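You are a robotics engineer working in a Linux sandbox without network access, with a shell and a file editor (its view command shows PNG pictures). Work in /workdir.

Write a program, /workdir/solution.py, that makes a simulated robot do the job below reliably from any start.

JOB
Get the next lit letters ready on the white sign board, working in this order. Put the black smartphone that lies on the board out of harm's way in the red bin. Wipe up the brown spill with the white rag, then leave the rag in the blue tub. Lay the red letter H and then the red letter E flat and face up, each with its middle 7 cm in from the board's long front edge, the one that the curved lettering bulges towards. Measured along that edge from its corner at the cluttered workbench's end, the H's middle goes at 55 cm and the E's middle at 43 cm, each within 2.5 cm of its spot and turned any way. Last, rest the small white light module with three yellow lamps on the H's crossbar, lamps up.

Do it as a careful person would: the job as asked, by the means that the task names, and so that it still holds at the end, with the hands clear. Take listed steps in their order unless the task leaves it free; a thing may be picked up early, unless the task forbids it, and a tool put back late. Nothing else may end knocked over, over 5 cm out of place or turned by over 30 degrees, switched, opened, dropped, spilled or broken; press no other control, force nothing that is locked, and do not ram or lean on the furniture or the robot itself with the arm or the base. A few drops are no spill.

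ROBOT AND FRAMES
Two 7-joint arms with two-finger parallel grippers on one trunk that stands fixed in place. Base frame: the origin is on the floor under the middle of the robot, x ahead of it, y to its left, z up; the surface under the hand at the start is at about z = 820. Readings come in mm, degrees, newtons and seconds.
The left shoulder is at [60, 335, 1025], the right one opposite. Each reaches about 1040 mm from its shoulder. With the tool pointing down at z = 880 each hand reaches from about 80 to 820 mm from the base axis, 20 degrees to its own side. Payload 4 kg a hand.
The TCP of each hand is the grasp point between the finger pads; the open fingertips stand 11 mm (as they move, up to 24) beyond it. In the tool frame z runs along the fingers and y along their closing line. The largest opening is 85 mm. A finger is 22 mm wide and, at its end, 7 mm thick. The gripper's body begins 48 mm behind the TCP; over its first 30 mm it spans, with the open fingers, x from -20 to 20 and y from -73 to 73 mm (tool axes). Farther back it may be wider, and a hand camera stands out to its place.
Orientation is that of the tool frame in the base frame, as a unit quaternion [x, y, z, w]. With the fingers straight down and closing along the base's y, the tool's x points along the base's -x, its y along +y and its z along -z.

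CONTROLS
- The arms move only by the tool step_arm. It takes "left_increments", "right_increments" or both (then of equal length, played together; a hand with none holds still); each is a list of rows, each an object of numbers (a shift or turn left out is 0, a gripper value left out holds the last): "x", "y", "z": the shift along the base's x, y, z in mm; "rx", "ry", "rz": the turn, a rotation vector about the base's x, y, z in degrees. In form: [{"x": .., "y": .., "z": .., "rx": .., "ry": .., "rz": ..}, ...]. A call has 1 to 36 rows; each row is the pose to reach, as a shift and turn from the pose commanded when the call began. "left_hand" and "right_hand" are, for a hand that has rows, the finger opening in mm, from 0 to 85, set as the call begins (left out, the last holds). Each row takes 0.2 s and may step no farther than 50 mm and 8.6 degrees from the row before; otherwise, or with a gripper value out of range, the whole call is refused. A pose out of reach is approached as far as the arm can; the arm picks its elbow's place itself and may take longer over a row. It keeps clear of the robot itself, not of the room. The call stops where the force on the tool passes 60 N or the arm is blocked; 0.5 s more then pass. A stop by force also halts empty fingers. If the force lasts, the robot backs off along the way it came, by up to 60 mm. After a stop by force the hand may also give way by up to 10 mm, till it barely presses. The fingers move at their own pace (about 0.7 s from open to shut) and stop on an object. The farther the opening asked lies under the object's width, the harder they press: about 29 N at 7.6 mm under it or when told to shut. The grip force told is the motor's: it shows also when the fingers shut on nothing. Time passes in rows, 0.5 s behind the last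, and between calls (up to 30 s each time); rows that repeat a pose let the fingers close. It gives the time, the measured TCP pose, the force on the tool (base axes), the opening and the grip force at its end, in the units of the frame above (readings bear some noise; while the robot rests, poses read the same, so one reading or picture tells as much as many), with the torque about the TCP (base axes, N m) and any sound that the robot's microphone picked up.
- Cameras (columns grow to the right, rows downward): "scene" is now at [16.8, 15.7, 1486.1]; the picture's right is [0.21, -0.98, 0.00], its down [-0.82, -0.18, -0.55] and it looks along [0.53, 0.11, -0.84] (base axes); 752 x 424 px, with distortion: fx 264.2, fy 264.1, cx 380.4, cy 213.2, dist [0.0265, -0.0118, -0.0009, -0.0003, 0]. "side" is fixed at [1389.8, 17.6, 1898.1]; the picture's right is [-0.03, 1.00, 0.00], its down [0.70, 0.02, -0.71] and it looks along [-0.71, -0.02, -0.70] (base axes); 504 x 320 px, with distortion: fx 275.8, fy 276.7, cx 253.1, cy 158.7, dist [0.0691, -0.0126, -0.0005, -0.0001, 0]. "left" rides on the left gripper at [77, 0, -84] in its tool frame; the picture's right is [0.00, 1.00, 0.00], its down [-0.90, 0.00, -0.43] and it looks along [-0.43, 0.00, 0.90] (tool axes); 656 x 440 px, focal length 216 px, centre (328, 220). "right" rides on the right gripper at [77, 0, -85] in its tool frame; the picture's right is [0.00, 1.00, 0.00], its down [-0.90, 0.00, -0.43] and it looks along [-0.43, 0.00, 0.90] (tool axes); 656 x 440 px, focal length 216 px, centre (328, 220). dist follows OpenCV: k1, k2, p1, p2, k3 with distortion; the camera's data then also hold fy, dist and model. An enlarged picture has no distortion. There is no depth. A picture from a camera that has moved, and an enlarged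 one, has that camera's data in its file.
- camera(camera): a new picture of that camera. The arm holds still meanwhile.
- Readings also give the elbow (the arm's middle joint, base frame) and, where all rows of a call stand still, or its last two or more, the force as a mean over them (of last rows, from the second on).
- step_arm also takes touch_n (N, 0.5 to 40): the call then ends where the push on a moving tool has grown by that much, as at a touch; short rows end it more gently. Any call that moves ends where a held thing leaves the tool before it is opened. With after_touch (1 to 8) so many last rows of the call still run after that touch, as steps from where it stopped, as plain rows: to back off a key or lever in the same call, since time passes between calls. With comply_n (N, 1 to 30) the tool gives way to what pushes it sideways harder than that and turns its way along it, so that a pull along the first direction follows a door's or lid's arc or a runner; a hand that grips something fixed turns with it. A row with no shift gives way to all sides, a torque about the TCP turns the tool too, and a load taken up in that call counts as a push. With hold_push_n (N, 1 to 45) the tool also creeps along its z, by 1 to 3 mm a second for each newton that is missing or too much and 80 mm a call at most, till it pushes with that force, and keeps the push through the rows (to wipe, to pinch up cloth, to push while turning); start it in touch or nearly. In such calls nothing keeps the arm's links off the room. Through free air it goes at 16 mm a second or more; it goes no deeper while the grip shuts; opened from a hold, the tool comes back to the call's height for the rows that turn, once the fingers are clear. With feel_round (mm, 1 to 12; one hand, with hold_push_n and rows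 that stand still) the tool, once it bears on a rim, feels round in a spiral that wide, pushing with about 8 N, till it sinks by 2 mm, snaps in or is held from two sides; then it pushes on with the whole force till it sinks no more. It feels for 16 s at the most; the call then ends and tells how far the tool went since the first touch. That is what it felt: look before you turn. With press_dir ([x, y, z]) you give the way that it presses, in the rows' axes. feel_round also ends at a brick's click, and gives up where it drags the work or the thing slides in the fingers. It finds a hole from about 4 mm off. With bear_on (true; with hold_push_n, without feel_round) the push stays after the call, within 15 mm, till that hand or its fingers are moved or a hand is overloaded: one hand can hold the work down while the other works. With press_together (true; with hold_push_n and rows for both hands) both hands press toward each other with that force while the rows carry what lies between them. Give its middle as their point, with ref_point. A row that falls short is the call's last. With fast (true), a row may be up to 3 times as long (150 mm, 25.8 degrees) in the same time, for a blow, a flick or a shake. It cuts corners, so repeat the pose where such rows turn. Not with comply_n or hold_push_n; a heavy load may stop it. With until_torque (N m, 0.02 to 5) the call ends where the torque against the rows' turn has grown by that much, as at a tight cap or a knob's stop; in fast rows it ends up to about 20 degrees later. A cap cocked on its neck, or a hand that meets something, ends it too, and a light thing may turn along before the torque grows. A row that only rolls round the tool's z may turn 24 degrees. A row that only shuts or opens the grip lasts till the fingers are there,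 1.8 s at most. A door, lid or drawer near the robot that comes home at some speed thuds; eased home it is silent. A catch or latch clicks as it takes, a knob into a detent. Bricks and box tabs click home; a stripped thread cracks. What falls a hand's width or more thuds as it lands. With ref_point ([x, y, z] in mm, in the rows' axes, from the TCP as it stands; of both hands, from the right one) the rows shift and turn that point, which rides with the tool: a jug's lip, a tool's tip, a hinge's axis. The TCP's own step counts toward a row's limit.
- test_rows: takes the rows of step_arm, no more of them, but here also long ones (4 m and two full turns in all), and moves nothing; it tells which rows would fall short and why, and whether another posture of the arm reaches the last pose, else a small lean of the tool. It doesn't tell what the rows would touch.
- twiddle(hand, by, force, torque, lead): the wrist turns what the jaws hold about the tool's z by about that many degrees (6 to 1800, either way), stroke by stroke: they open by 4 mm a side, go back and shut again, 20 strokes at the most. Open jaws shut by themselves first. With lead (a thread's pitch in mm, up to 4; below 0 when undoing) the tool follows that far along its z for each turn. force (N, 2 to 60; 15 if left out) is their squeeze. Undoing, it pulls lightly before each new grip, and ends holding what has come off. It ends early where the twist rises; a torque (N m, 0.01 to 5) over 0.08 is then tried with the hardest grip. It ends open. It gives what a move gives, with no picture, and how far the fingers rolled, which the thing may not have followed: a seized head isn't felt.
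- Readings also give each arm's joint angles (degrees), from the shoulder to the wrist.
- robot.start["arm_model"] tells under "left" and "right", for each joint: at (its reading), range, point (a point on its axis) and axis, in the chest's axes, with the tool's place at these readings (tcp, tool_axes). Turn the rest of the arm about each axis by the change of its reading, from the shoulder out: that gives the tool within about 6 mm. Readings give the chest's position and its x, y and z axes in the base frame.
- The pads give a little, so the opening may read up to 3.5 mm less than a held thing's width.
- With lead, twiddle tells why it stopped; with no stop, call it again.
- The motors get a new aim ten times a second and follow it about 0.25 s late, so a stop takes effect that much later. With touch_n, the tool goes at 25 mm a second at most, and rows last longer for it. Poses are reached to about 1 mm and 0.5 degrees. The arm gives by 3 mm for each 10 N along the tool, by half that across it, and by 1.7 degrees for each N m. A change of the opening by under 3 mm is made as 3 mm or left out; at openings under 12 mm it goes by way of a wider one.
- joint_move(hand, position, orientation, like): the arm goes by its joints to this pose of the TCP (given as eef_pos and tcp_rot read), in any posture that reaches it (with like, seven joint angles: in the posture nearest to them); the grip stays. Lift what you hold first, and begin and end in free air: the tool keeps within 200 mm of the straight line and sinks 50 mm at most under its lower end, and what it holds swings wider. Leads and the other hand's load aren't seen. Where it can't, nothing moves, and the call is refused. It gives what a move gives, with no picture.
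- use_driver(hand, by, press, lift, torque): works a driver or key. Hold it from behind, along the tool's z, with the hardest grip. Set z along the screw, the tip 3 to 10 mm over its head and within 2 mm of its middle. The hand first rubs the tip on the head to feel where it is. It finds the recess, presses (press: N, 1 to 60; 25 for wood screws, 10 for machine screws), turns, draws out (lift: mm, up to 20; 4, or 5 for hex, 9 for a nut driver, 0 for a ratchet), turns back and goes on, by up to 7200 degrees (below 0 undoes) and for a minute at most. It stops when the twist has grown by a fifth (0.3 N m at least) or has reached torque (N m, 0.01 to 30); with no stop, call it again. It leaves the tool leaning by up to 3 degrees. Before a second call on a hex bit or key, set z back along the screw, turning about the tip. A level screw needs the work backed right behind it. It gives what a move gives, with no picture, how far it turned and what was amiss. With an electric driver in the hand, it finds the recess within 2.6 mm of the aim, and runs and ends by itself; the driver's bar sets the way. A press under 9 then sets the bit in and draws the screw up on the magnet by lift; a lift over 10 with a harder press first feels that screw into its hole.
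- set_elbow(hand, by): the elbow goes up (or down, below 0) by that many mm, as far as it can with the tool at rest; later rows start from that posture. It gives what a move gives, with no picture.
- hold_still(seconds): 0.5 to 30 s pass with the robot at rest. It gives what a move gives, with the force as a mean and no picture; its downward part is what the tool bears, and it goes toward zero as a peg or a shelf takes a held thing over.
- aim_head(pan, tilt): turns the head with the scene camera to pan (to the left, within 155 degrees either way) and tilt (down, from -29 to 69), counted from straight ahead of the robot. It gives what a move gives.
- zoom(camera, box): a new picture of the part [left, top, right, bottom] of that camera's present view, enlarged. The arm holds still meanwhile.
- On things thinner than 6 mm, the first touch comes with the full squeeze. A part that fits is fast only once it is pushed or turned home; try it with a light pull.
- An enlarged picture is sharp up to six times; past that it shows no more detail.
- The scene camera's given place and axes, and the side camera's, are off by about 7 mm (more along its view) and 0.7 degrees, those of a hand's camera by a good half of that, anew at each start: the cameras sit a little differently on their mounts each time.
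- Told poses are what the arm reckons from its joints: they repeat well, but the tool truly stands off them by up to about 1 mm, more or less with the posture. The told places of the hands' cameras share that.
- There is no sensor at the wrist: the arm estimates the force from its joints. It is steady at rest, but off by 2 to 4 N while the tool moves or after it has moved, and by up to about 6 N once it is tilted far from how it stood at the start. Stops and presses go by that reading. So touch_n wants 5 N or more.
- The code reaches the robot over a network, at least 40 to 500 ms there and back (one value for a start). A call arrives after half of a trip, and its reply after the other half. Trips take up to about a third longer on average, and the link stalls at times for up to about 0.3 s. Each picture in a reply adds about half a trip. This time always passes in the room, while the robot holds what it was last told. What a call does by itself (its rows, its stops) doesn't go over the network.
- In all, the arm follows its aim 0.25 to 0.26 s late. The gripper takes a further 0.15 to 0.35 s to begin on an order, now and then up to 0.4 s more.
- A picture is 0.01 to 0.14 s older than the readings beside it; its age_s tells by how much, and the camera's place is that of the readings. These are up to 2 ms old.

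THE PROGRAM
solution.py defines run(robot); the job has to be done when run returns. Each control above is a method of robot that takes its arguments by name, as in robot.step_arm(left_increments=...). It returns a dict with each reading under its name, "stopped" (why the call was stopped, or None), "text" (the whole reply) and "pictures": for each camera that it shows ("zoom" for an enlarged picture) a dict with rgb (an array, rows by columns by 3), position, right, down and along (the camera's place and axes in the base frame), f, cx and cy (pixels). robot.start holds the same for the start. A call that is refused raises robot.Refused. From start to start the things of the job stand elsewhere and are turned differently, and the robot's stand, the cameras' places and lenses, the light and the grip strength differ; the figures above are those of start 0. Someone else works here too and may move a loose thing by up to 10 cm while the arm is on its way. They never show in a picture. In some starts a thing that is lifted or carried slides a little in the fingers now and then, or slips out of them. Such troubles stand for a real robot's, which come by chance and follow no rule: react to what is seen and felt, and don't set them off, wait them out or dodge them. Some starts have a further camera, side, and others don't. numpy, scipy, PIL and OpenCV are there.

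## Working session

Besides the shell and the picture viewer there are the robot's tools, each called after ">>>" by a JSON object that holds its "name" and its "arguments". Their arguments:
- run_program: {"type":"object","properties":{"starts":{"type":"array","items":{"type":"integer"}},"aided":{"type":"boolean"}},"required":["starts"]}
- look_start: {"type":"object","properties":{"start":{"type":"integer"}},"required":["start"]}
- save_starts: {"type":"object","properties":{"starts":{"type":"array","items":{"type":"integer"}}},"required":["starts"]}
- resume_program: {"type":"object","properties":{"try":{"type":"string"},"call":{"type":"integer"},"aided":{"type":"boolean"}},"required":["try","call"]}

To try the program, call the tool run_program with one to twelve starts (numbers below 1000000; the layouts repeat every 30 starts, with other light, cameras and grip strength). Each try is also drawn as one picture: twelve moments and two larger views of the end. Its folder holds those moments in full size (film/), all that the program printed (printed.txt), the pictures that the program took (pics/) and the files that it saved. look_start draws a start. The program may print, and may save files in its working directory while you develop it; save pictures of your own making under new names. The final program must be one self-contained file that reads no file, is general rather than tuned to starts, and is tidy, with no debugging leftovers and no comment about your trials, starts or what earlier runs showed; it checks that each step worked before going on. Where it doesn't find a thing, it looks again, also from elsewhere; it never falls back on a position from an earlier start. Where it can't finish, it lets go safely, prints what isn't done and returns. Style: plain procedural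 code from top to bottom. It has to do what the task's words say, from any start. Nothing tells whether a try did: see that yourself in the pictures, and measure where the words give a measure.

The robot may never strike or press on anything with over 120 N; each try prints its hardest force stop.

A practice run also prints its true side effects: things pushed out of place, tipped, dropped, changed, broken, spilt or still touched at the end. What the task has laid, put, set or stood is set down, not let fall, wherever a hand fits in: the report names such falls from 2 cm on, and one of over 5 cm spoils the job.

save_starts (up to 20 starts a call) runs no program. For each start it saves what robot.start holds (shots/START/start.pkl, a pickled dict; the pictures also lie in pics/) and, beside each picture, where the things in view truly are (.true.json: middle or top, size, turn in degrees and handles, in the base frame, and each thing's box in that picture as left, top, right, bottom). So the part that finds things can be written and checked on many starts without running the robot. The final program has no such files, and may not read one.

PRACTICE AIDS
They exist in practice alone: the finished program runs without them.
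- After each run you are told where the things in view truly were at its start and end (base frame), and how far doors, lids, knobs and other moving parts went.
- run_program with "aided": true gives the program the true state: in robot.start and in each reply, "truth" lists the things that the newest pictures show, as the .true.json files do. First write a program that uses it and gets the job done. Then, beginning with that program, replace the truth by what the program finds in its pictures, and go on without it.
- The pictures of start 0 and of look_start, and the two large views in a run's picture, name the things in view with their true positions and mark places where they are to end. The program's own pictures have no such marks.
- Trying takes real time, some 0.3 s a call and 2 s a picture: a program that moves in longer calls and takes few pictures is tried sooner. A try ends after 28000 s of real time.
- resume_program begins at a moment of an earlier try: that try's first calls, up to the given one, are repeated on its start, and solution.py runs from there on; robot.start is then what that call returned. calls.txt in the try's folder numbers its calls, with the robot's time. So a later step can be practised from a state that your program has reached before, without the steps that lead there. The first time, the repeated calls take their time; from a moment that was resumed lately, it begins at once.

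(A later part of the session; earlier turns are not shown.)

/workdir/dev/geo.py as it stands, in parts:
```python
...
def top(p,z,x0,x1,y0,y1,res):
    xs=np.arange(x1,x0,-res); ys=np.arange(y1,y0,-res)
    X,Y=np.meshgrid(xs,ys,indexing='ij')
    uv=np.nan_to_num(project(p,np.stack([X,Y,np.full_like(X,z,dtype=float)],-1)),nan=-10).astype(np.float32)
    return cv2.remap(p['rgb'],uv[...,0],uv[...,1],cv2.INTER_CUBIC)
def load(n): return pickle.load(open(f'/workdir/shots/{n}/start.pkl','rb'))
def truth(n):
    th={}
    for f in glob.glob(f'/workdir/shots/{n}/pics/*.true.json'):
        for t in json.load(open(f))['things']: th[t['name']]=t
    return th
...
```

View /workdir/runs/003_start0/film.png

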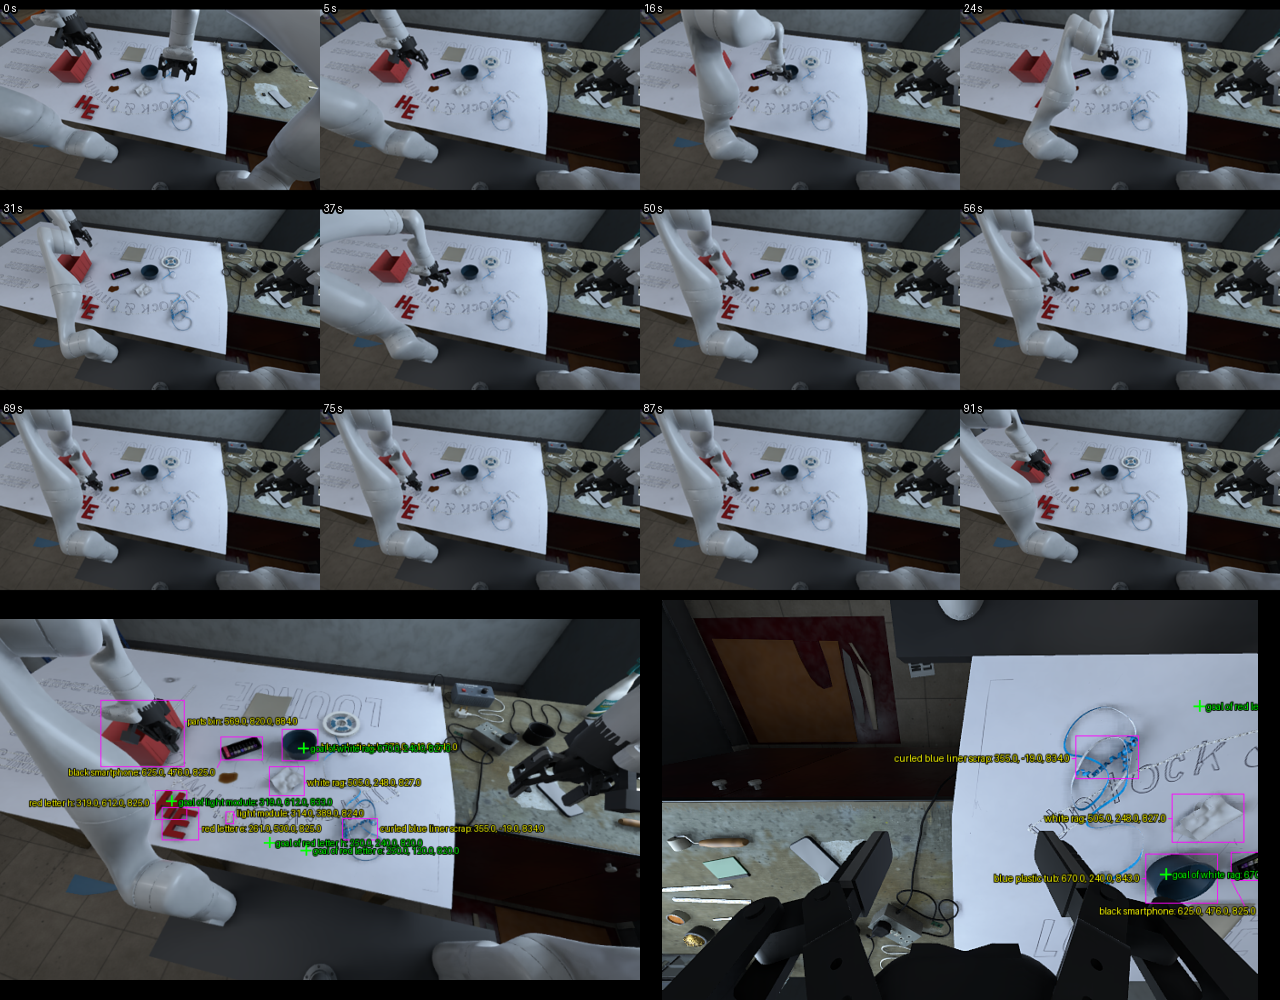

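```bash
cd /workdir; grep -v -e '^right_' -e '^chest' -e '^head' -e torque -e grasp -e opening -e contact runs/003_start0/printed.txt | cut -c1-400 | sed -n '38,85p'; cat > dev/grid.py <<'E'
import sys, cv2, numpy as np
out=sys.argv[1]; cols=int(sys.argv[2]); ims=[]
for f in sys.argv[3:]:
    im=cv2.imread(f); 
    im=cv2.resize(im,(656,440)) if im.shape[:2]!=(440,656) else im
    cv2.putText(im,'/'.join(f.split('/')[-3::2]),(5,18),0,0.5,(0,255,0),1); ims.append(im)
while len(ims)%cols: ims.append(ims[0]*0)
cv2.imwrite(out,np.vstack([np.hstack(ims[i:i+cols]) for i in range(0,len(ims),cols)]))
E
P=runs/003_start0/pics; python3 dev/grid.py dev/m1.png 3 $P/008_left.png $P/012_left.png $P/013_zoom.png $P/015_left.png $P/019_left.png $P/023_left.png $P/028_left.png $P/031_left.png $P/060_zoom.png
```

```text
black smartphone clock: 19.6
left_eef_pos: [635.3, 475.7, 919.9]
left_tcp_rot: [-0.001, 1.0, 0.0, 0.0]
left_joint angles: [2.8, 47.4, 37.3, 64.5, -27.3, 76.3, -148.6]
left_elbow: [371.9, 321.9, 1306.9]
left joints allow a turn about the tool's z of: [360.0, -30.0]
{'position': array([ 559.4,  476.1, 1004.5]), 'right': array([-5.e-04,  1.e+00,  6.e-04]), 'down': array([9.026e-01, 2.000e-04, 4.303e-01]), 'along': array([ 4.303e-01,  8.000e-04, -9.026e-01]), 'f': 475.1, 'cx': 328.0, 'cy': 264.0, 'age_s': 0.134} (440, 656, 3)
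blue plastic tub clock: 23.8
left_eef_pos: [679.7, 241.0, 940.4]
left_tcp_rot: [-0.001, 1.0, 0.0, 0.0]
left_joint angles: [22.1, 51.2, 37.2, 52.0, -28.3, 84.0, -173.6]
left_elbow: [368.9, 212.2, 1285.0]
left joints allow a turn about the tool's z of: [360.0, 0.0]
{'position': array([ 604.1,  241.5, 1024.5]), 'right': array([-4.e-04,  1.e+00,  1.e-04]), 'down': array([9.027e-01, 3.000e-04, 4.303e-01]), 'along': array([ 4.303e-01,  3.000e-04, -9.027e-01]), 'f': 475.1, 'cx': 328.0, 'cy': 264.0, 'age_s': 0.11} (440, 656, 3)
clock: 30.5
left_eef_pos: [624.0, 662.1, 1049.8]
left_tcp_rot: [0.0, 1.0, 0.0, 0.0]
left_joint angles: [-29.8, 61.7, 33.9, 2.0, -33.3, 116.7, -148.9]
left_elbow: [378.9, 521.1, 1221.1]
left hand out of reach, approached as far as the arm can: row 7 (row 7: joint 4, 6 at its end (1 is at the shoulder); short by 5.0 mm and 0.0 degrees)
left joints allow a turn about the tool's z of: [320.0, -20.0]
clock: 34.6
left_eef_pos: [523.9, 461.9, 999.6]
left_tcp_rot: [-0.001, 1.0, 0.002, 0.002]
left_joint angles: [9.8, 28.8, 41.2, 83.2, -19.1, 74.9, -147.3]
left_elbow: [264.1, 302.0, 1392.0]
left joints allow a turn about the tool's z of: [360.0, -60.0]
85 clock: 45.0
left_eef_pos: [415.5, 402.2, 831.0]
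left_tcp_rot: [-0.001, 1.0, 0.0, 0.0]
left_joint angles: [13.6, 29.1, 34.4, 120.6, -26.7, 37.7, -141.2]
left_elbow: [264.0, 287.1, 1390.8]
left joints allow a turn about the tool's z of: [360.0, -70.0]
stopped in row 15 (left hand): the force on the tool changed by as much as was asked; the commanded pose now lies on the row's line, as far along as the tool got
[415.5, 402.2, 831.0] [-1.7, 0.7, 0.4] 85.2
70 clock: 54.6
left_eef_pos: [429.9, 559.4, 836.4]
left_tcp_rot: [-0.001, 1.0, 0.0, 0.0]
left_joint angles: [-8.5, 35.5, 34.6, 106.7, -27.2, 46.2, -122.7]
left_elbow: [304.0, 373.0, 1364.9]
left joints allow a turn about the tool's z of: [360.0, -90.0]
stopped in row 13 (left hand): the force on the tool changed by as much as was asked; the commanded pose now lies on the row's line, as far along as the tool got
[430.0, 559.4, 836.4] [-1.4, 0.6, 0.9] 70.4
50 clock: 62.9
left_eef_pos: [430.5, 560.6, 841.2]
left_tcp_rot: [-0.001, 1.0, 0.0, -0.001]
left_joint angles: [-8.3, 35.2, 35.2, 106.2, -26.9, 47.2, -122.9]
left_elbow: [302.1, 372.1, 1365.9]
```

View /workdir/dev/m1.png

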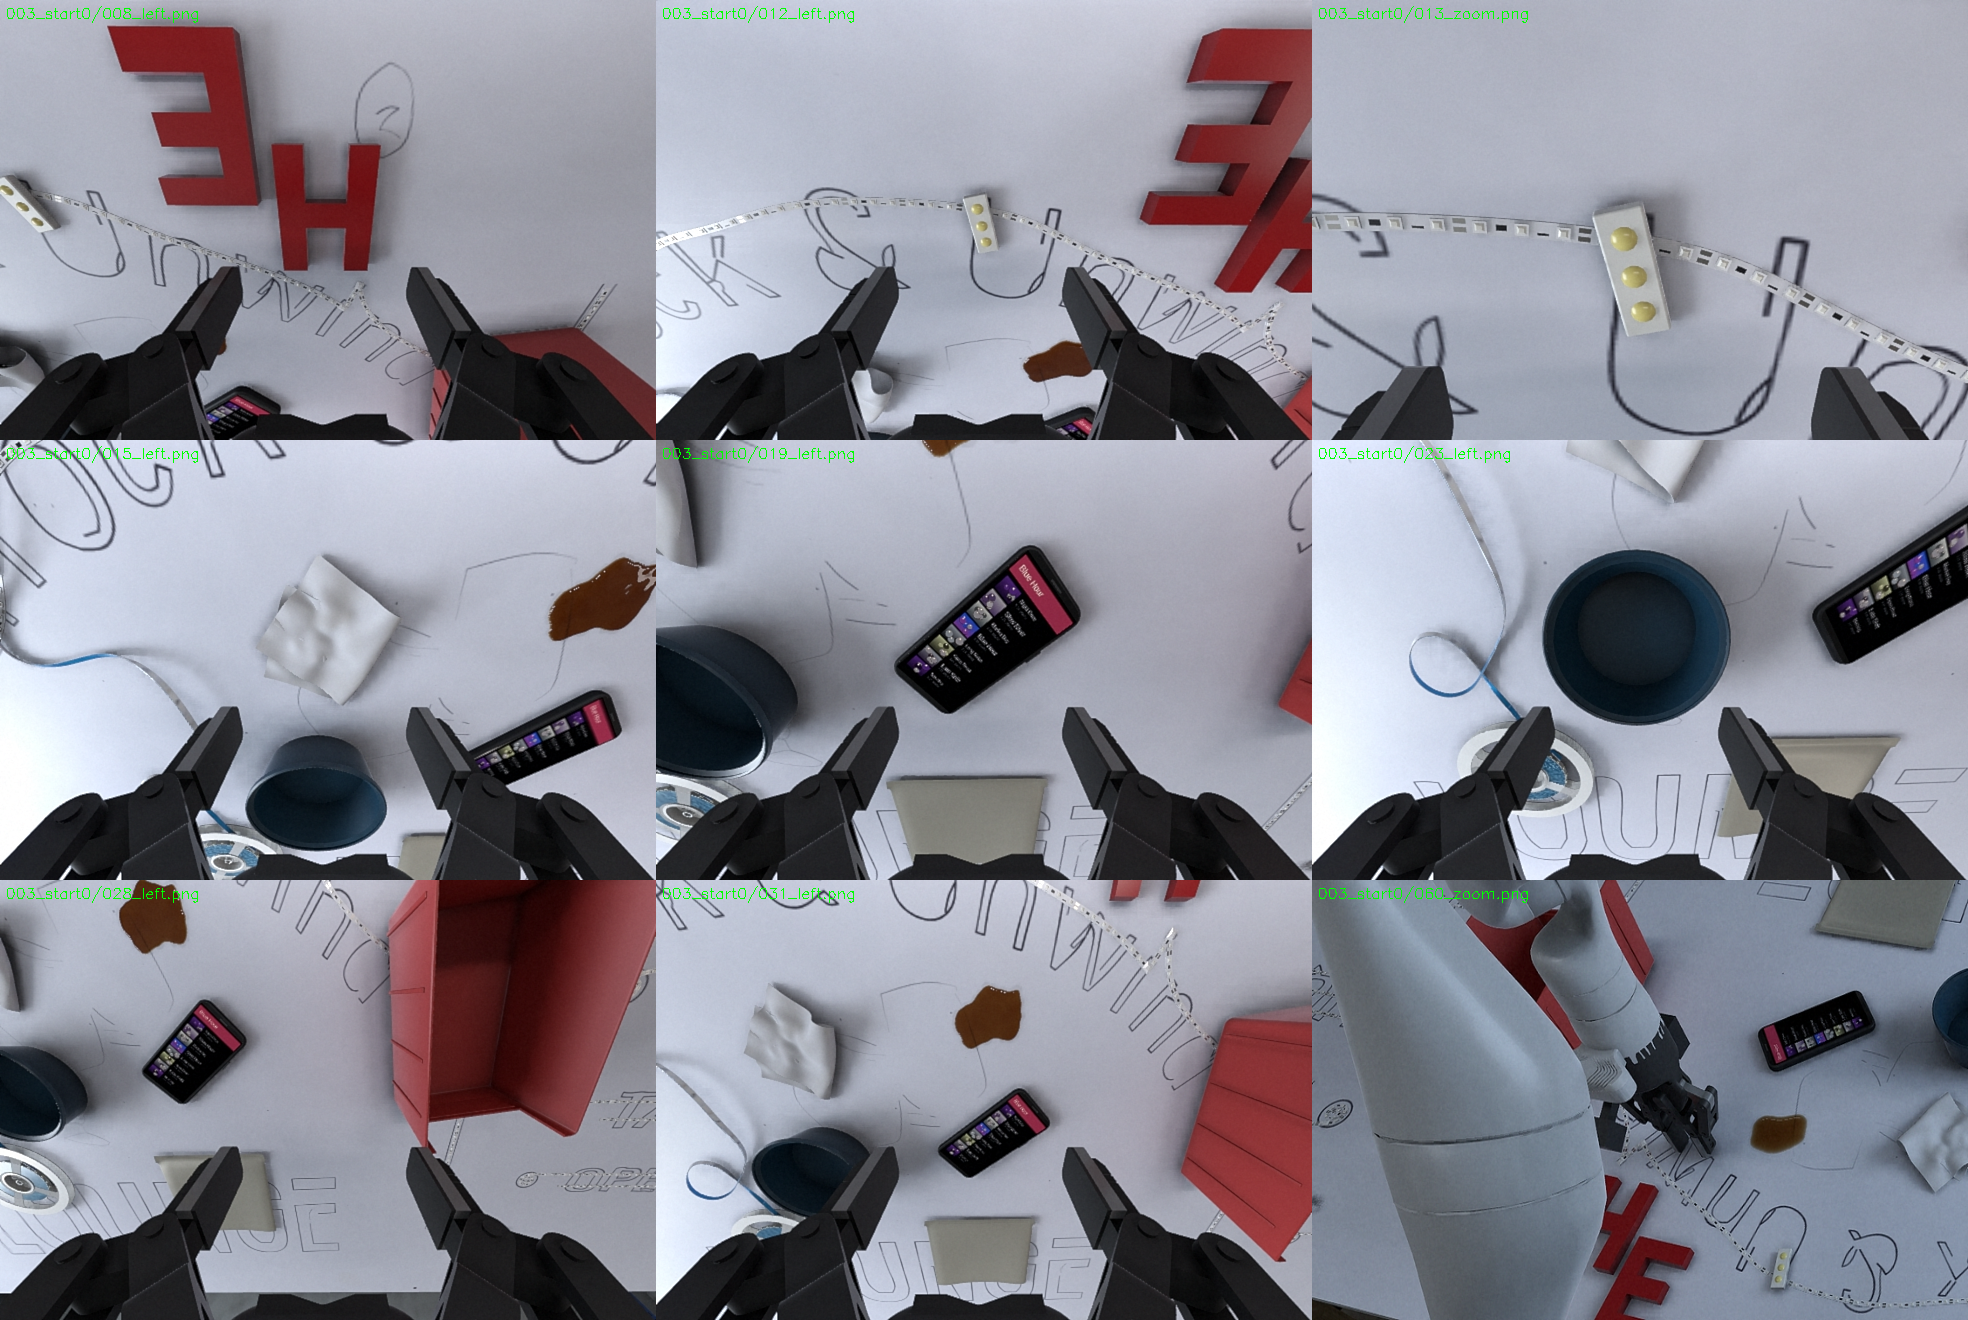

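```bash
cd /workdir/dev; python3 -c "
from geo import *
for k in range(2):
  ims=[]
  for n in range(15*k,15*k+15):
    s=load(n)
    im=top(s['pictures']['side'],820,100,1100,-100,1100,3.0)[:,:,::-1].copy()
    cv2.circle(im,(int((1100-335)/3),int((1100-60)/3)),int(720/3),(0,255,0),1)
    cv2.putText(im,str(n),(5,25),0,0.9,(0,255,0),2)
    ims.append(im)
  cv2.imwrite(f'm{k+1}.png',np.vstack([np.hstack(ims[i:i+5]) for i in range(0,15,5)]))
for n in range(30):
    t=truth(n); b=t['parts bin']; d=np.array(b['centre'][:2])-[60,335]; az=np.degrees(np.arctan2(d[1],d[0]))
    h=np.array(b['handles'][0])-b['centre']
    p=t['black smartphone']; e=np.array(p['centre'][:2])-[60,335]; az2=np.degrees(np.arctan2(e[1],e[0]))
    w=lambda a:(a+180)%360-180
    print(n,'bin r %.0f az %.0f front rel %.0f'%(np.linalg.norm(d),az,w(b['yaw']-90-az)), h,'| phone r %.0f long axis rel %.0f'%(np.linalg.norm(e),(p['yaw']+90-az2+90)%180-90),' tub r %.0f'%np.linalg.norm(np.array(t['blue plastic tub']['centre'][:2])-[60,335]))
"
```

```text
0 bin r 703 az 44 front rel -34 [113.  19.   2.] | phone r 582 long axis rel -63  tub r 617
1 bin r 749 az 34 front rel 4 [90. 71.  3.] | phone r 584 long axis rel -9  tub r 617
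2 bin r 704 az 35 front rel 5 [87. 74.  3.] | phone r 659 long axis rel -42  tub r 668
3 bin r 689 az 34 front rel -162 [-70. -90.   3.] | phone r 650 long axis rel -65  tub r 617
4 bin r 596 az 41 front rel 93 [-81.  81.   4.] | phone r 648 long axis rel -32  tub r 598
5 bin r 750 az 32 front rel -166 [-79. -82.   2.] | phone r 621 long axis rel -66  tub r 640
6 bin r 629 az 31 front rel -132 [ -21. -113.    3.] | phone r 622 long axis rel 74  tub r 627
7 bin r 722 az 37 front rel 23 [ 57. 100.   3.] | phone r 563 long axis rel -24  tub r 641
8 bin r 745 az 33 front rel 31 [ 49. 103.   3.] | phone r 603 long axis rel -10  tub r 615
9 bin r 815 az 39 front rel -151 [ -42. -107.    2.] | phone r 635 long axis rel -10  tub r 612
10 bin r 916 az 27 front rel -137 [ -40. -107.    3.] | phone r 640 long axis rel 10  tub r 584
11 bin r 712 az 36 front rel 170 [-103.  -50.    2.] | phone r 599 long axis rel -36  tub r 568
12 bin r 567 az 43 front rel -58 [110. -30.   1.] | phone r 646 long axis rel 66  tub r 644
13 bin r 675 az 43 front rel 63 [-32. 110.   3.] | phone r 620 long axis rel 81  tub r 612
14 bin r 542 az 31 front rel 134 [-110.   29.    3.] | phone r 568 long axis rel 8  tub r 618
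15 bin r 911 az 16 front rel 5 [107.  41.   3.] | phone r 660 long axis rel -25  tub r 721
16 bin r 697 az 31 front rel -25 [114.  12.   3.] | phone r 553 long axis rel 14  tub r 632
17 bin r 802 az 23 front rel 141 [-110.   31.    3.] | phone r 430 long axis rel -36  tub r 611
18 bin r 785 az 27 front rel 77 [-28. 111.   3.] | phone r 610 long axis rel -68  tub r 640
19 bin r 752 az 26 front rel 44 [ 40. 107.   3.] | phone r 674 long axis rel -84  tub r 627
20 bin r 684 az 30 front rel 163 [-112.  -26.    3.] | phone r 561 long axis rel -2  tub r 583
21 bin r 827 az 24 front rel 33 [63. 96.  3.] | phone r 645 long axis rel 36  tub r 640
22 bin r 958 az 28 front rel 22 [74. 87.  3.] | phone r 663 long axis rel 9  tub r 647
23 bin r 780 az 25 front rel -161 [-83. -79.   2.] | phone r 567 long axis rel -7  tub r 650
24 bin r 588 az 42 front rel -42 [115.   0.   2.] | phone r 582 long axis rel -11  tub r 617
25 bin r 789 az 25 front rel -29 [114.  -8.   3.] | phone r 627 long axis rel -7  tub r 617
26 bin r 698 az 40 front rel 85 [-66.  93.   3.] | phone r 655 long axis rel -78  tub r 617
27 bin r 739 az 32 front rel 75 [-33. 110.   3.] | phone r 605 long axis rel -65  tub r 632
28 bin r 709 az 33 front rel -75 [ 85. -77.   2.] | phone r 668 long axis rel -85  tub r 667
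29 bin r 816 az 42 front rel 41 [ 14. 114.   4.] | phone r 607 long axis rel -23  tub r 612
```

View /workdir/dev/m1.png

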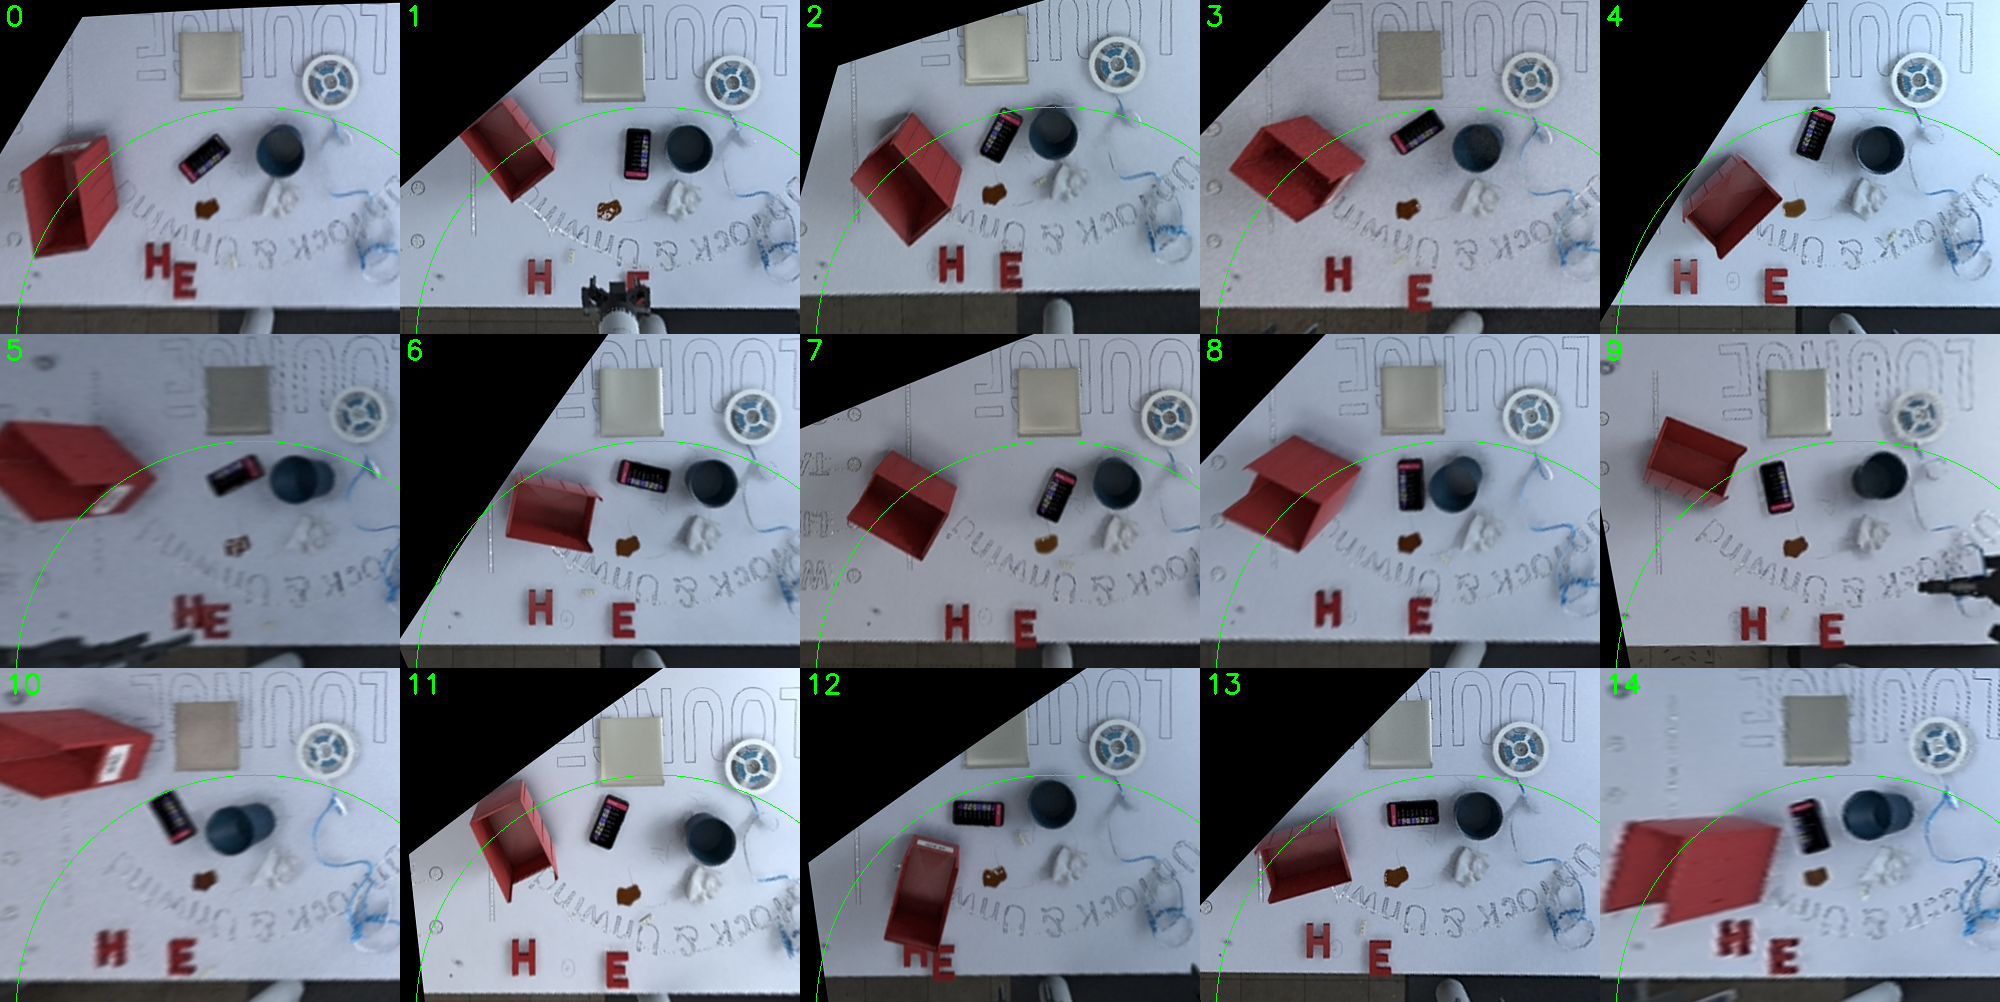

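View /workdir/dev/m2.png

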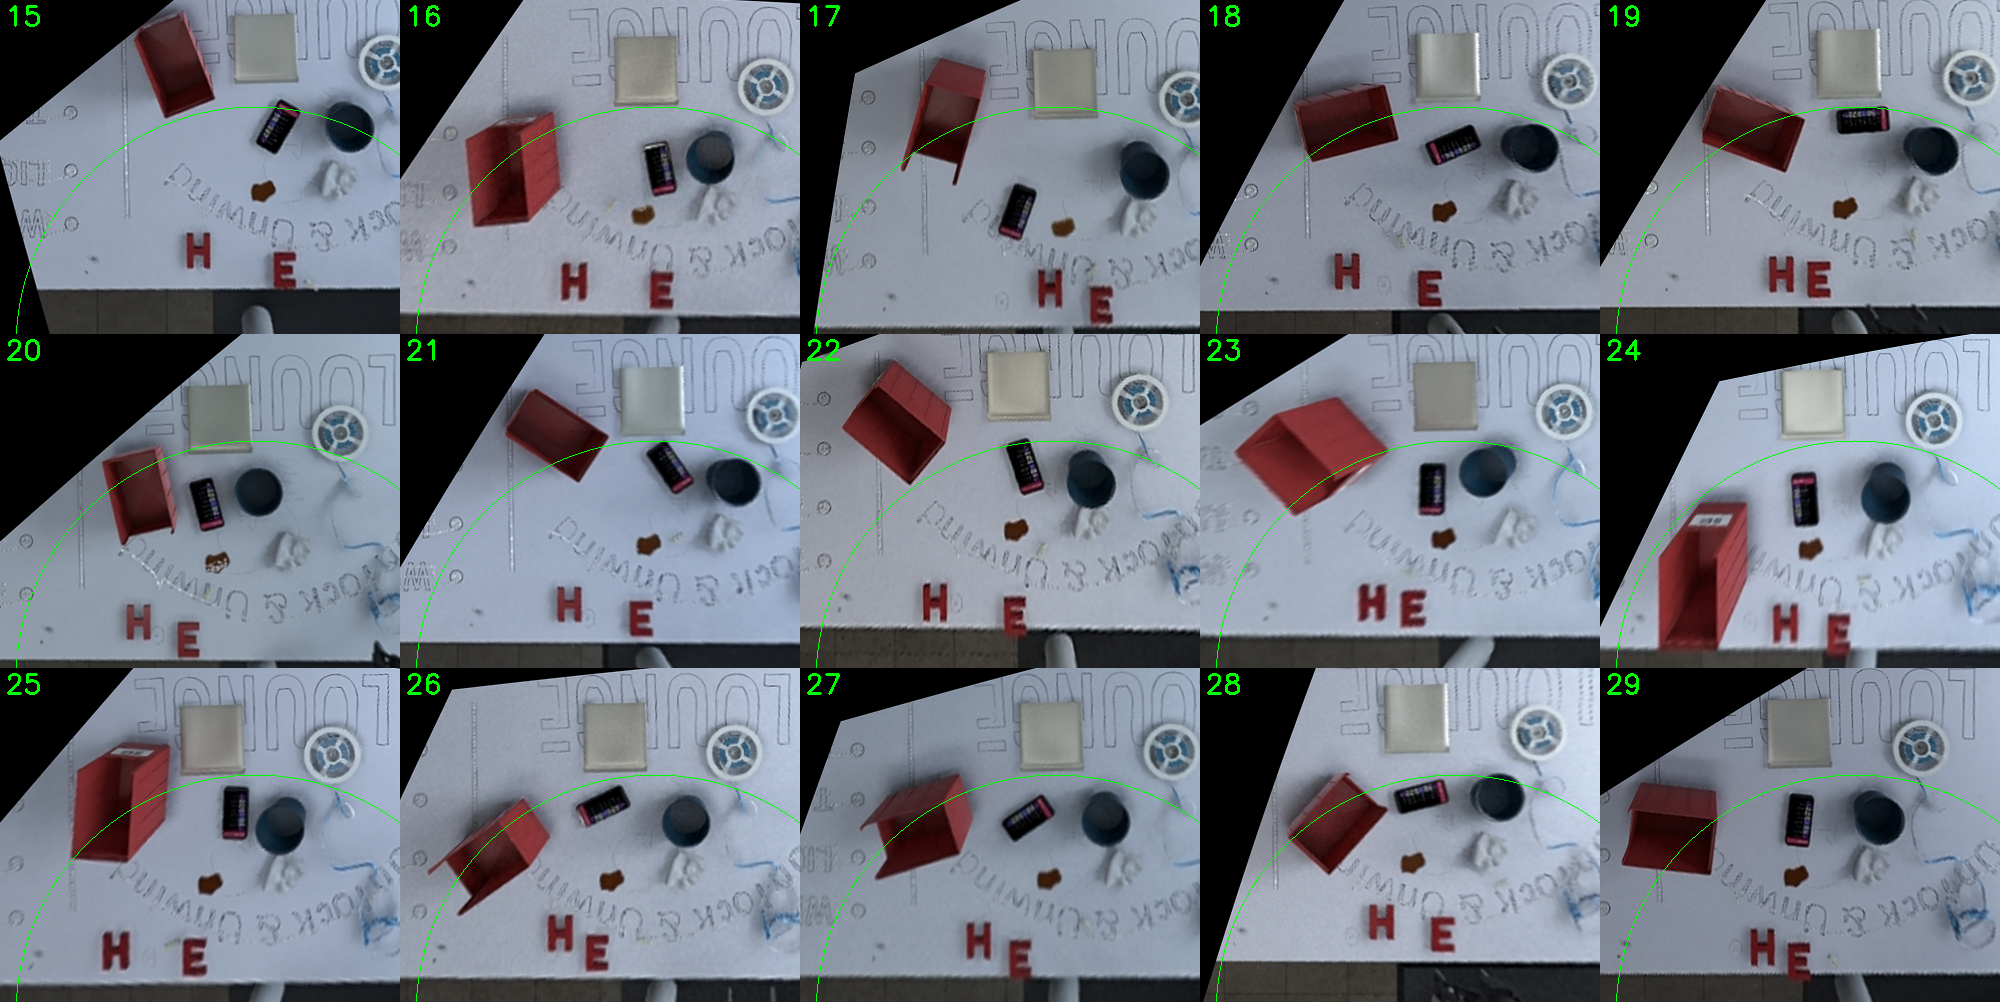

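```bash
cd /workdir; cat > dev/base.py <<'E'
import numpy as np, cv2, pickle, time
from scipy.spatial.transform import Rotation as Rot
S={}
def keep(r):
    S['r']=r
    return r
def pose(h='left'):
    r=S['r']; return np.array(r[h+'_eef_pos'],float), Rot.from_quat(r[h+'_tcp_rot'])
def down(yaw,pitch=0,roll=0):
    # yaw: direction of the tool's x (camera side); pitch>0: fingers point towards the camera side
    c,s=np.cos(np.radians(yaw)),np.sin(np.radians(yaw))
    return Rot.from_matrix(np.array([[c,s,0],[s,-c,0],[0,0,-1]]).T)*Rot.from_euler('YX',[pitch,roll],degrees=True)
def move(robot,p,R=None,h='left',step=40,turn=8,hand=None,rv=None,**kw):
    p0,R0=S.get(h) or pose(h)
    R=R0 if R is None else R
    d=np.array(p,float)-p0
    if rv is None: rv=(R*R0.inv()).as_rotvec(degrees=True)
    rv=np.array(rv,float)
    n=int(max(1,np.ceil(np.linalg.norm(d)/step),np.ceil(np.linalg.norm(rv)/turn)))
    done=0
    while done<n:
        m=min(36,n-done)
        rows=[dict(zip(['x','y','z','rx','ry','rz'],[float(v) for v in np.r_[d,rv]*(i+1)/n])) for i in range(m)]
        a={h+'_increments':rows}
        if hand is not None: a[h+'_hand']=hand
        r=keep(robot.step_arm(**a,**kw)); done+=m
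        if r['stopped'] or 'out of reach' in r['text']: break
    ok=not r['stopped'] and 'out of reach' not in r['text']
    S[h]=(np.array(p,float),R) if ok else None
    if not ok: print('MOVE',np.round(p),r['text'].split('\n')[-1] if r['stopped'] else [l for l in r['text'].split('\n') if 'out of reach' in l])
    return r
def brief(r,h='left'):
    print(r['clock'],r[h+'_eef_pos'],r[h+'_contact_force'],r[h+'_torque'],r[h+'_opening'],r[h+'_grasp_force'],r[h+'_joint angles'],[l for l in r['text'].split('\n') if ':' not in l or 'sound' in l or 'heard' in l])
def grip(robot,w,h='left',n=3):
    return keep(robot.step_arm(**{h+'_increments':[{}]*n,h+'_hand':w}))
def tr(robot):
    th={}
    for t in robot.start['truth']: th[t['name']]=t
    return th
def shot(robot,cam='left',box=None,name=None):
    r=robot.camera(camera=cam) if box is None else robot.zoom(camera=cam,box=box)
    p=dict(list(r['pictures'].values())[0]); h=cam if cam in('left','right') else 'left'
    p['tcp']=r[h+'_eef_pos']; p['rot']=r[h+'_tcp_rot']; p['left']=(r['left_eef_pos'],r['left_tcp_rot']); p['truth']=r.get('truth')
    S.setdefault('shots',[]).append(p); return r
E
cat dev/base.py > solution.py; cat >> solution.py <<'E'
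def run(robot):
    keep(robot.start)
    th=tr(robot)
    r=move(robot,[330,-330,1150],h='right')
    move(robot,[330,420,1130],down(180)); shot(robot)
    move(robot,[380,300,1130],down(100)); shot(robot)
    move(robot,[500,420,1100],down(10)); shot(robot)
    move(robot,[420,540,1100],down(-80)); shot(robot)
    b=th['parts bin']; c=np.array(b['centre']); f=b['yaw']-90
    u=np.array([np.cos(np.radians(f)),np.sin(np.radians(f)),0]); v=np.array([-u[1],u[0],0])
    move(robot,[500,600,1050],down(75)); 
    move(robot,[c[0],c[1],1000]-77*np.array([np.cos(np.radians(75)),np.sin(np.radians(75)),0]),down(75,20)); shot(robot); brief(S['r'])
    move(robot,[c[0],c[1],1000]+60*u,down(165)); shot(robot); brief(S['r'])
    move(robot,[c[0],c[1],990]+130*v,down(-105+360),rv=[0,0,90]); shot(robot); brief(S['r'])
    move(robot,[c[0],c[1],920]+200*v,down(255,-15)); shot(robot); brief(S['r'])
    move(robot,[c[0],c[1],1000]+200*v,down(255));
    move(robot,[c[0],c[1],1000]+210*u,down(165));
    move(robot,[c[0],c[1],920]+210*u,down(165,-15)); shot(robot); brief(S['r'])
    move(robot,[c[0],c[1],1020]+210*u,down(165));
    p=np.array(th['black smartphone']['centre']); y=th['black smartphone']['yaw']
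    move(robot,[p[0],p[1],1020],down(y+270)); 
    a=np.radians(y+270)
    move(robot,[p[0]-60*np.cos(a),p[1]-60*np.sin(a),900],down(y+270)); shot(robot); shot(robot,box=[178,20,478,220]); brief(S['r'])
    move(robot,[450,250,1050],down(0),rv=[0,0,-(y+270)])
    # the other hand's camera looks at this hand
    move(robot,[450,100,1050],down(0))
    move(robot,[450,-200,1100],down(90,60),h='right'); shot(robot,'right'); shot(robot,'right',box=[178,40,478,240])
    move(robot,[450,100,1050],down(90)); grip(robot,74); shot(robot,'right'); shot(robot,'right',box=[178,40,478,240])
    move(robot,[450,100,1050],down(180)); shot(robot,'right');
    pickle.dump(S['shots'],open('shots14.pkl','wb'))
E
```

```text
(no output)
```

>>> {"name": "run_program", "arguments": {"starts": [14], "aided": true}}

```text
start 14: the program crashed; ended at 5 s after 3 calls; force stops 0; side effects: none; picture: runs/004_start14/film.png
truly, at the start (base frame, mm): black smartphone middle [621.0, 427.0, 825.0], turned -73.0 degrees; parts bin middle [525.0, 614.0, 883.0], turned -105.0 degrees; white rag middle [505.0, 198.0, 827.0], its own corners [[437.0, 193.0, 822.0], [458.0, 168.0, 821.0], [540.0, 141.0, 821.0], [508.0, 139.0, 827.0]], 52% lying open; blue plastic tub middle [661.0, 193.0, 843.0], turned 96.0 degrees; red letter h middle [297.0, 640.0, 825.0], turned -90.0 degrees; sign board top [590.0, 250.0, 820.0], turned -90.0 degrees; red letter e middle [242.0, 497.0, 825.0], turned -90.0 degrees; light module middle [426.0, 273.0, 822.0], turned 172.0 degrees; curled blue liner scrap middle [355.0, -69.0, 834.0], its own corners [[388.0, -142.0, 837.0], [385.0, -39.0, 829.0], [389.0, -37.0, 827.0], [388.0, -137.0, 837.0]], 66% lying open; self-adhesive light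 strip middle [484.0, -40.0, 829.0], its own corners [[452.0, -45.0, 821.0], [831.0, 95.0, 823.0], [831.0, 95.0, 829.0], [451.0, -50.0, 821.0]], 98% lying open; blue backing liner middle [485.0, -40.0, 829.0], its own corners [[412.0, -29.0, 826.0], [830.0, 96.0, 823.0], [830.0, 96.0, 829.0], [411.0, -33.0, 822.0]], 99% lying open
truly, at the end (base frame, mm): black smartphone middle [621.0, 427.0, 825.0], turned -73.0 degrees; parts bin middle [525.0, 614.0, 883.0], turned -105.0 degrees; white rag middle [505.0, 198.0, 827.0], its own corners [[437.0, 193.0, 822.0], [458.0, 168.0, 821.0], [540.0, 141.0, 821.0], [508.0, 139.0, 827.0]], 52% lying open; blue plastic tub middle [661.0, 193.0, 843.0], turned 96.0 degrees; red letter h middle [297.0, 640.0, 825.0], turned -90.0 degrees; sign board top [590.0, 250.0, 820.0], turned -90.0 degrees; red letter e middle [242.0, 497.0, 825.0], turned -90.0 degrees; light module middle [426.0, 273.0, 822.0], turned 172.0 degrees; curled blue liner scrap middle [355.0, -69.0, 834.0], its own corners [[388.0, -142.0, 837.0], [385.0, -39.0, 829.0], [389.0, -37.0, 827.0], [388.0, -137.0, 837.0]], 66% lying open
Traceback (most recent call last):
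  File "solution.py", line 49, in run
    move(robot,[330,420,1130],down(180)); shot(robot)
                                          ~~~~^^^^^^^
  File "solution.py", line 43, in shot
    p['tcp']=r[h+'_eef_pos']; p['rot']=r[h+'_tcp_rot']; p['left']=(r['left_eef_pos'],r['left_tcp_rot']); p['truth']=r.get('truth')
             ~^^^^^^^^^^^^^^
KeyError: 'left_eef_pos'
```

```bash
cd /workdir; for f in dev/base.py solution.py; do python3 - $f <<'E'
import sys
s=open(sys.argv[1]).read()
s=s.replace("    p['tcp']=r[h+'_eef_pos']; p['rot']=r[h+'_tcp_rot']; p['left']=(r['left_eef_pos'],r['left_tcp_rot']); p['truth']=r.get('truth')","    q=S['r']; p['tcp']=q[h+'_eef_pos']; p['rot']=q[h+'_tcp_rot']; p['left']=(q['left_eef_pos'],q['left_tcp_rot']); p['truth']=r.get('truth')")
open(sys.argv[1],'w').write(s)
E
done
```

```text
(no output)
```

>>> {"name": "run_program", "arguments": {"starts": [14], "aided": true}}

```text
start 14: the program ran to its end; ended at 67 s after 38 calls; force stops 0; side effects: none; picture: runs/005_start14/film.png
truly, at the start (base frame, mm): black smartphone middle [621.0, 427.0, 825.0], turned -73.0 degrees; parts bin middle [525.0, 614.0, 883.0], turned -105.0 degrees; white rag middle [505.0, 198.0, 827.0], its own corners [[437.0, 193.0, 822.0], [458.0, 168.0, 821.0], [540.0, 141.0, 821.0], [508.0, 139.0, 827.0]], 52% lying open; blue plastic tub middle [661.0, 193.0, 843.0], turned 96.0 degrees; red letter h middle [297.0, 640.0, 825.0], turned -90.0 degrees; sign board top [590.0, 250.0, 820.0], turned -90.0 degrees; red letter e middle [242.0, 497.0, 825.0], turned -90.0 degrees; light module middle [426.0, 273.0, 822.0], turned 172.0 degrees; curled blue liner scrap middle [355.0, -69.0, 834.0], its own corners [[388.0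, -142.0, 837.0], [385.0, -39.0, 829.0], [389.0, -37.0, 827.0], [388.0, -137.0, 837.0]], 66% lying open; self-adhesive light strip middle [484.0, -40.0, 829.0], its own corners [[452.0, -45.0, 821.0], [831.0, 95.0, 823.0], [831.0, 95.0, 829.0], [451.0, -50.0, 821.0]], 98% lying open; blue backing liner middle [485.0, -40.0, 829.0], its own corners [[412.0, -29.0, 826.0], [830.0, 96.0, 823.0], [830.0, 96.0, 829.0], [411.0, -33.0, 822.0]], 99% lying open
truly, at the end (base frame, mm): black smartphone middle [621.0, 427.0, 825.0], turned -73.0 degrees; parts bin middle [525.0, 614.0, 883.0], turned -105.0 degrees; white rag middle [505.0, 198.0, 827.0], its own corners [[437.0, 193.0, 822.0], [458.0, 168.0, 821.0], [540.0, 141.0, 821.0], [508.0, 139.0, 827.0]], 52% lying open; blue plastic tub middle [661.0, 193.0, 843.0], turned 96.0 degrees; red letter h middle [297.0, 640.0, 825.0], turned -90.0 degrees; sign board top [590.0, 250.0, 820.0], turned -90.0 degrees; red letter e middle [242.0, 497.0, 825.0], turned -90.0 degrees; light module middle [426.0, 273.0, 822.0], turned 172.0 degrees; self-adhesive light strip middle [484.0, -40.0, 829.0], its own corners [[452.0, -45.0, 821.0], [831.0, 95.0, 823.0], [831.0, 95.0, 829.0], [451.0, -50.0, 821.0]], 98% lying open; blue backing liner middle [485.0, -40.0, 829.0], its own corners [[412.0, -29.0, 826.0], [830.0, 96.0, 823.0], [830.0, 96.0, 829.0], [411.0, -33.0, 822.0]], 99% lying open; curled blue liner scrap middle [355.0, -69.0, 834.0], its own corners [[388.0, -142.0, 837.0], [385.0, -39.0, 829.0], [389.0, -37.0, 827.0], [388.0, -137.0, 837.0]], 66% lying open; black smartphone side button middle [656.0, 399.0, 825.0], slid to -0.0 (shut 0.0, open 1.0)
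truly, parts that move: black smartphone side button slides from 0 (shut) to 1 (open) mm: -0 at the start, -0 to -0 on the way, -0 at the end
21.1 [504.9, 540.3, 1000.4] [-0.4, 0.8, -0.3] [-0.07, -0.3, -0.04] 85.1 0.0 [-8.5, 19.7, 8.5, 94.8, 17.2, 55.8, -67.0] []
24.7 [467.2, 629.5, 1000.2] [0.3, -0.5, 0.0] [0.1, -0.01, 0.04] 85.1 0.1 [-20.9, 29.5, 25.8, 77.8, -12.8, 75.3, -118.0] []
28.5 [491.6, 487.6, 990.5] [0.1, -0.2, 0.0] [0.01, 0.08, 0.11] 85.1 0.0 [20.1, 69.7, 118.0, 89.2, -67.5, 116.2, -175.3] []
30.3 [473.5, 420.8, 919.4] [0.2, -0.9, -0.7] [0.17, -0.14, -0.06] 85.1 0.0 [36.8, 88.1, 130.7, 110.3, -73.0, 111.6, -175.5] []
MOVE [ 473.  421. 1000.] ['left hand out of reach, approached as far as the arm can: row 2 (row 2: joint 6, 7 at its end (1 is at the shoulder); short by 11.0 mm and 2.0 degrees)']
36.2 [322.5, 667.7, 920.6] [0.3, 0.3, 0.7] [-0.04, -0.02, 0.1] 85.1 0.1 [-15.4, 38.8, 74.7, 108.1, -54.6, 74.7, -54.9] []
43.8 [678.3, 443.8, 901.2] [-0.7, -0.7, -0.6] [0.13, -0.02, 0.05] 85.1 0.1 [14.9, 67.8, 83.5, 56.4, -68.2, 97.1, -155.2] []
```

```bash
cd /workdir; ls runs/005_start14 runs/005_start14/pics/*.png; python3 dev/grid.py dev/m1.png 3 $(ls runs/005_start14/pics/*.png | grep -v 000_ | head -9);  python3 dev/grid.py dev/m2.png 3 $(ls runs/005_start14/pics/*.png | grep -v 000_ | tail -n +10)
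```

```text
runs/005_start14/pics/000_left.png
runs/005_start14/pics/000_right.png
runs/005_start14/pics/000_scene.png
runs/005_start14/pics/000_side.png
runs/005_start14/pics/003_left.png
runs/005_start14/pics/006_left.png
runs/005_start14/pics/008_left.png
runs/005_start14/pics/011_left.png
runs/005_start14/pics/015_left.png
runs/005_start14/pics/017_left.png
runs/005_start14/pics/020_left.png
runs/005_start14/pics/023_left.png
runs/005_start14/pics/028_left.png
runs/005_start14/pics/033_left.png
runs/005_start14/pics/034_zoom.png
runs/005_start14/pics/040_right.png
runs/005_start14/pics/041_zoom.png
runs/005_start14/pics/045_right.png
runs/005_start14/pics/046_zoom.png
runs/005_start14/pics/048_right.png

runs/005_start14:
calls.txt
film
film.png
pics
printed.txt
shots14.pkl
solution.py
```

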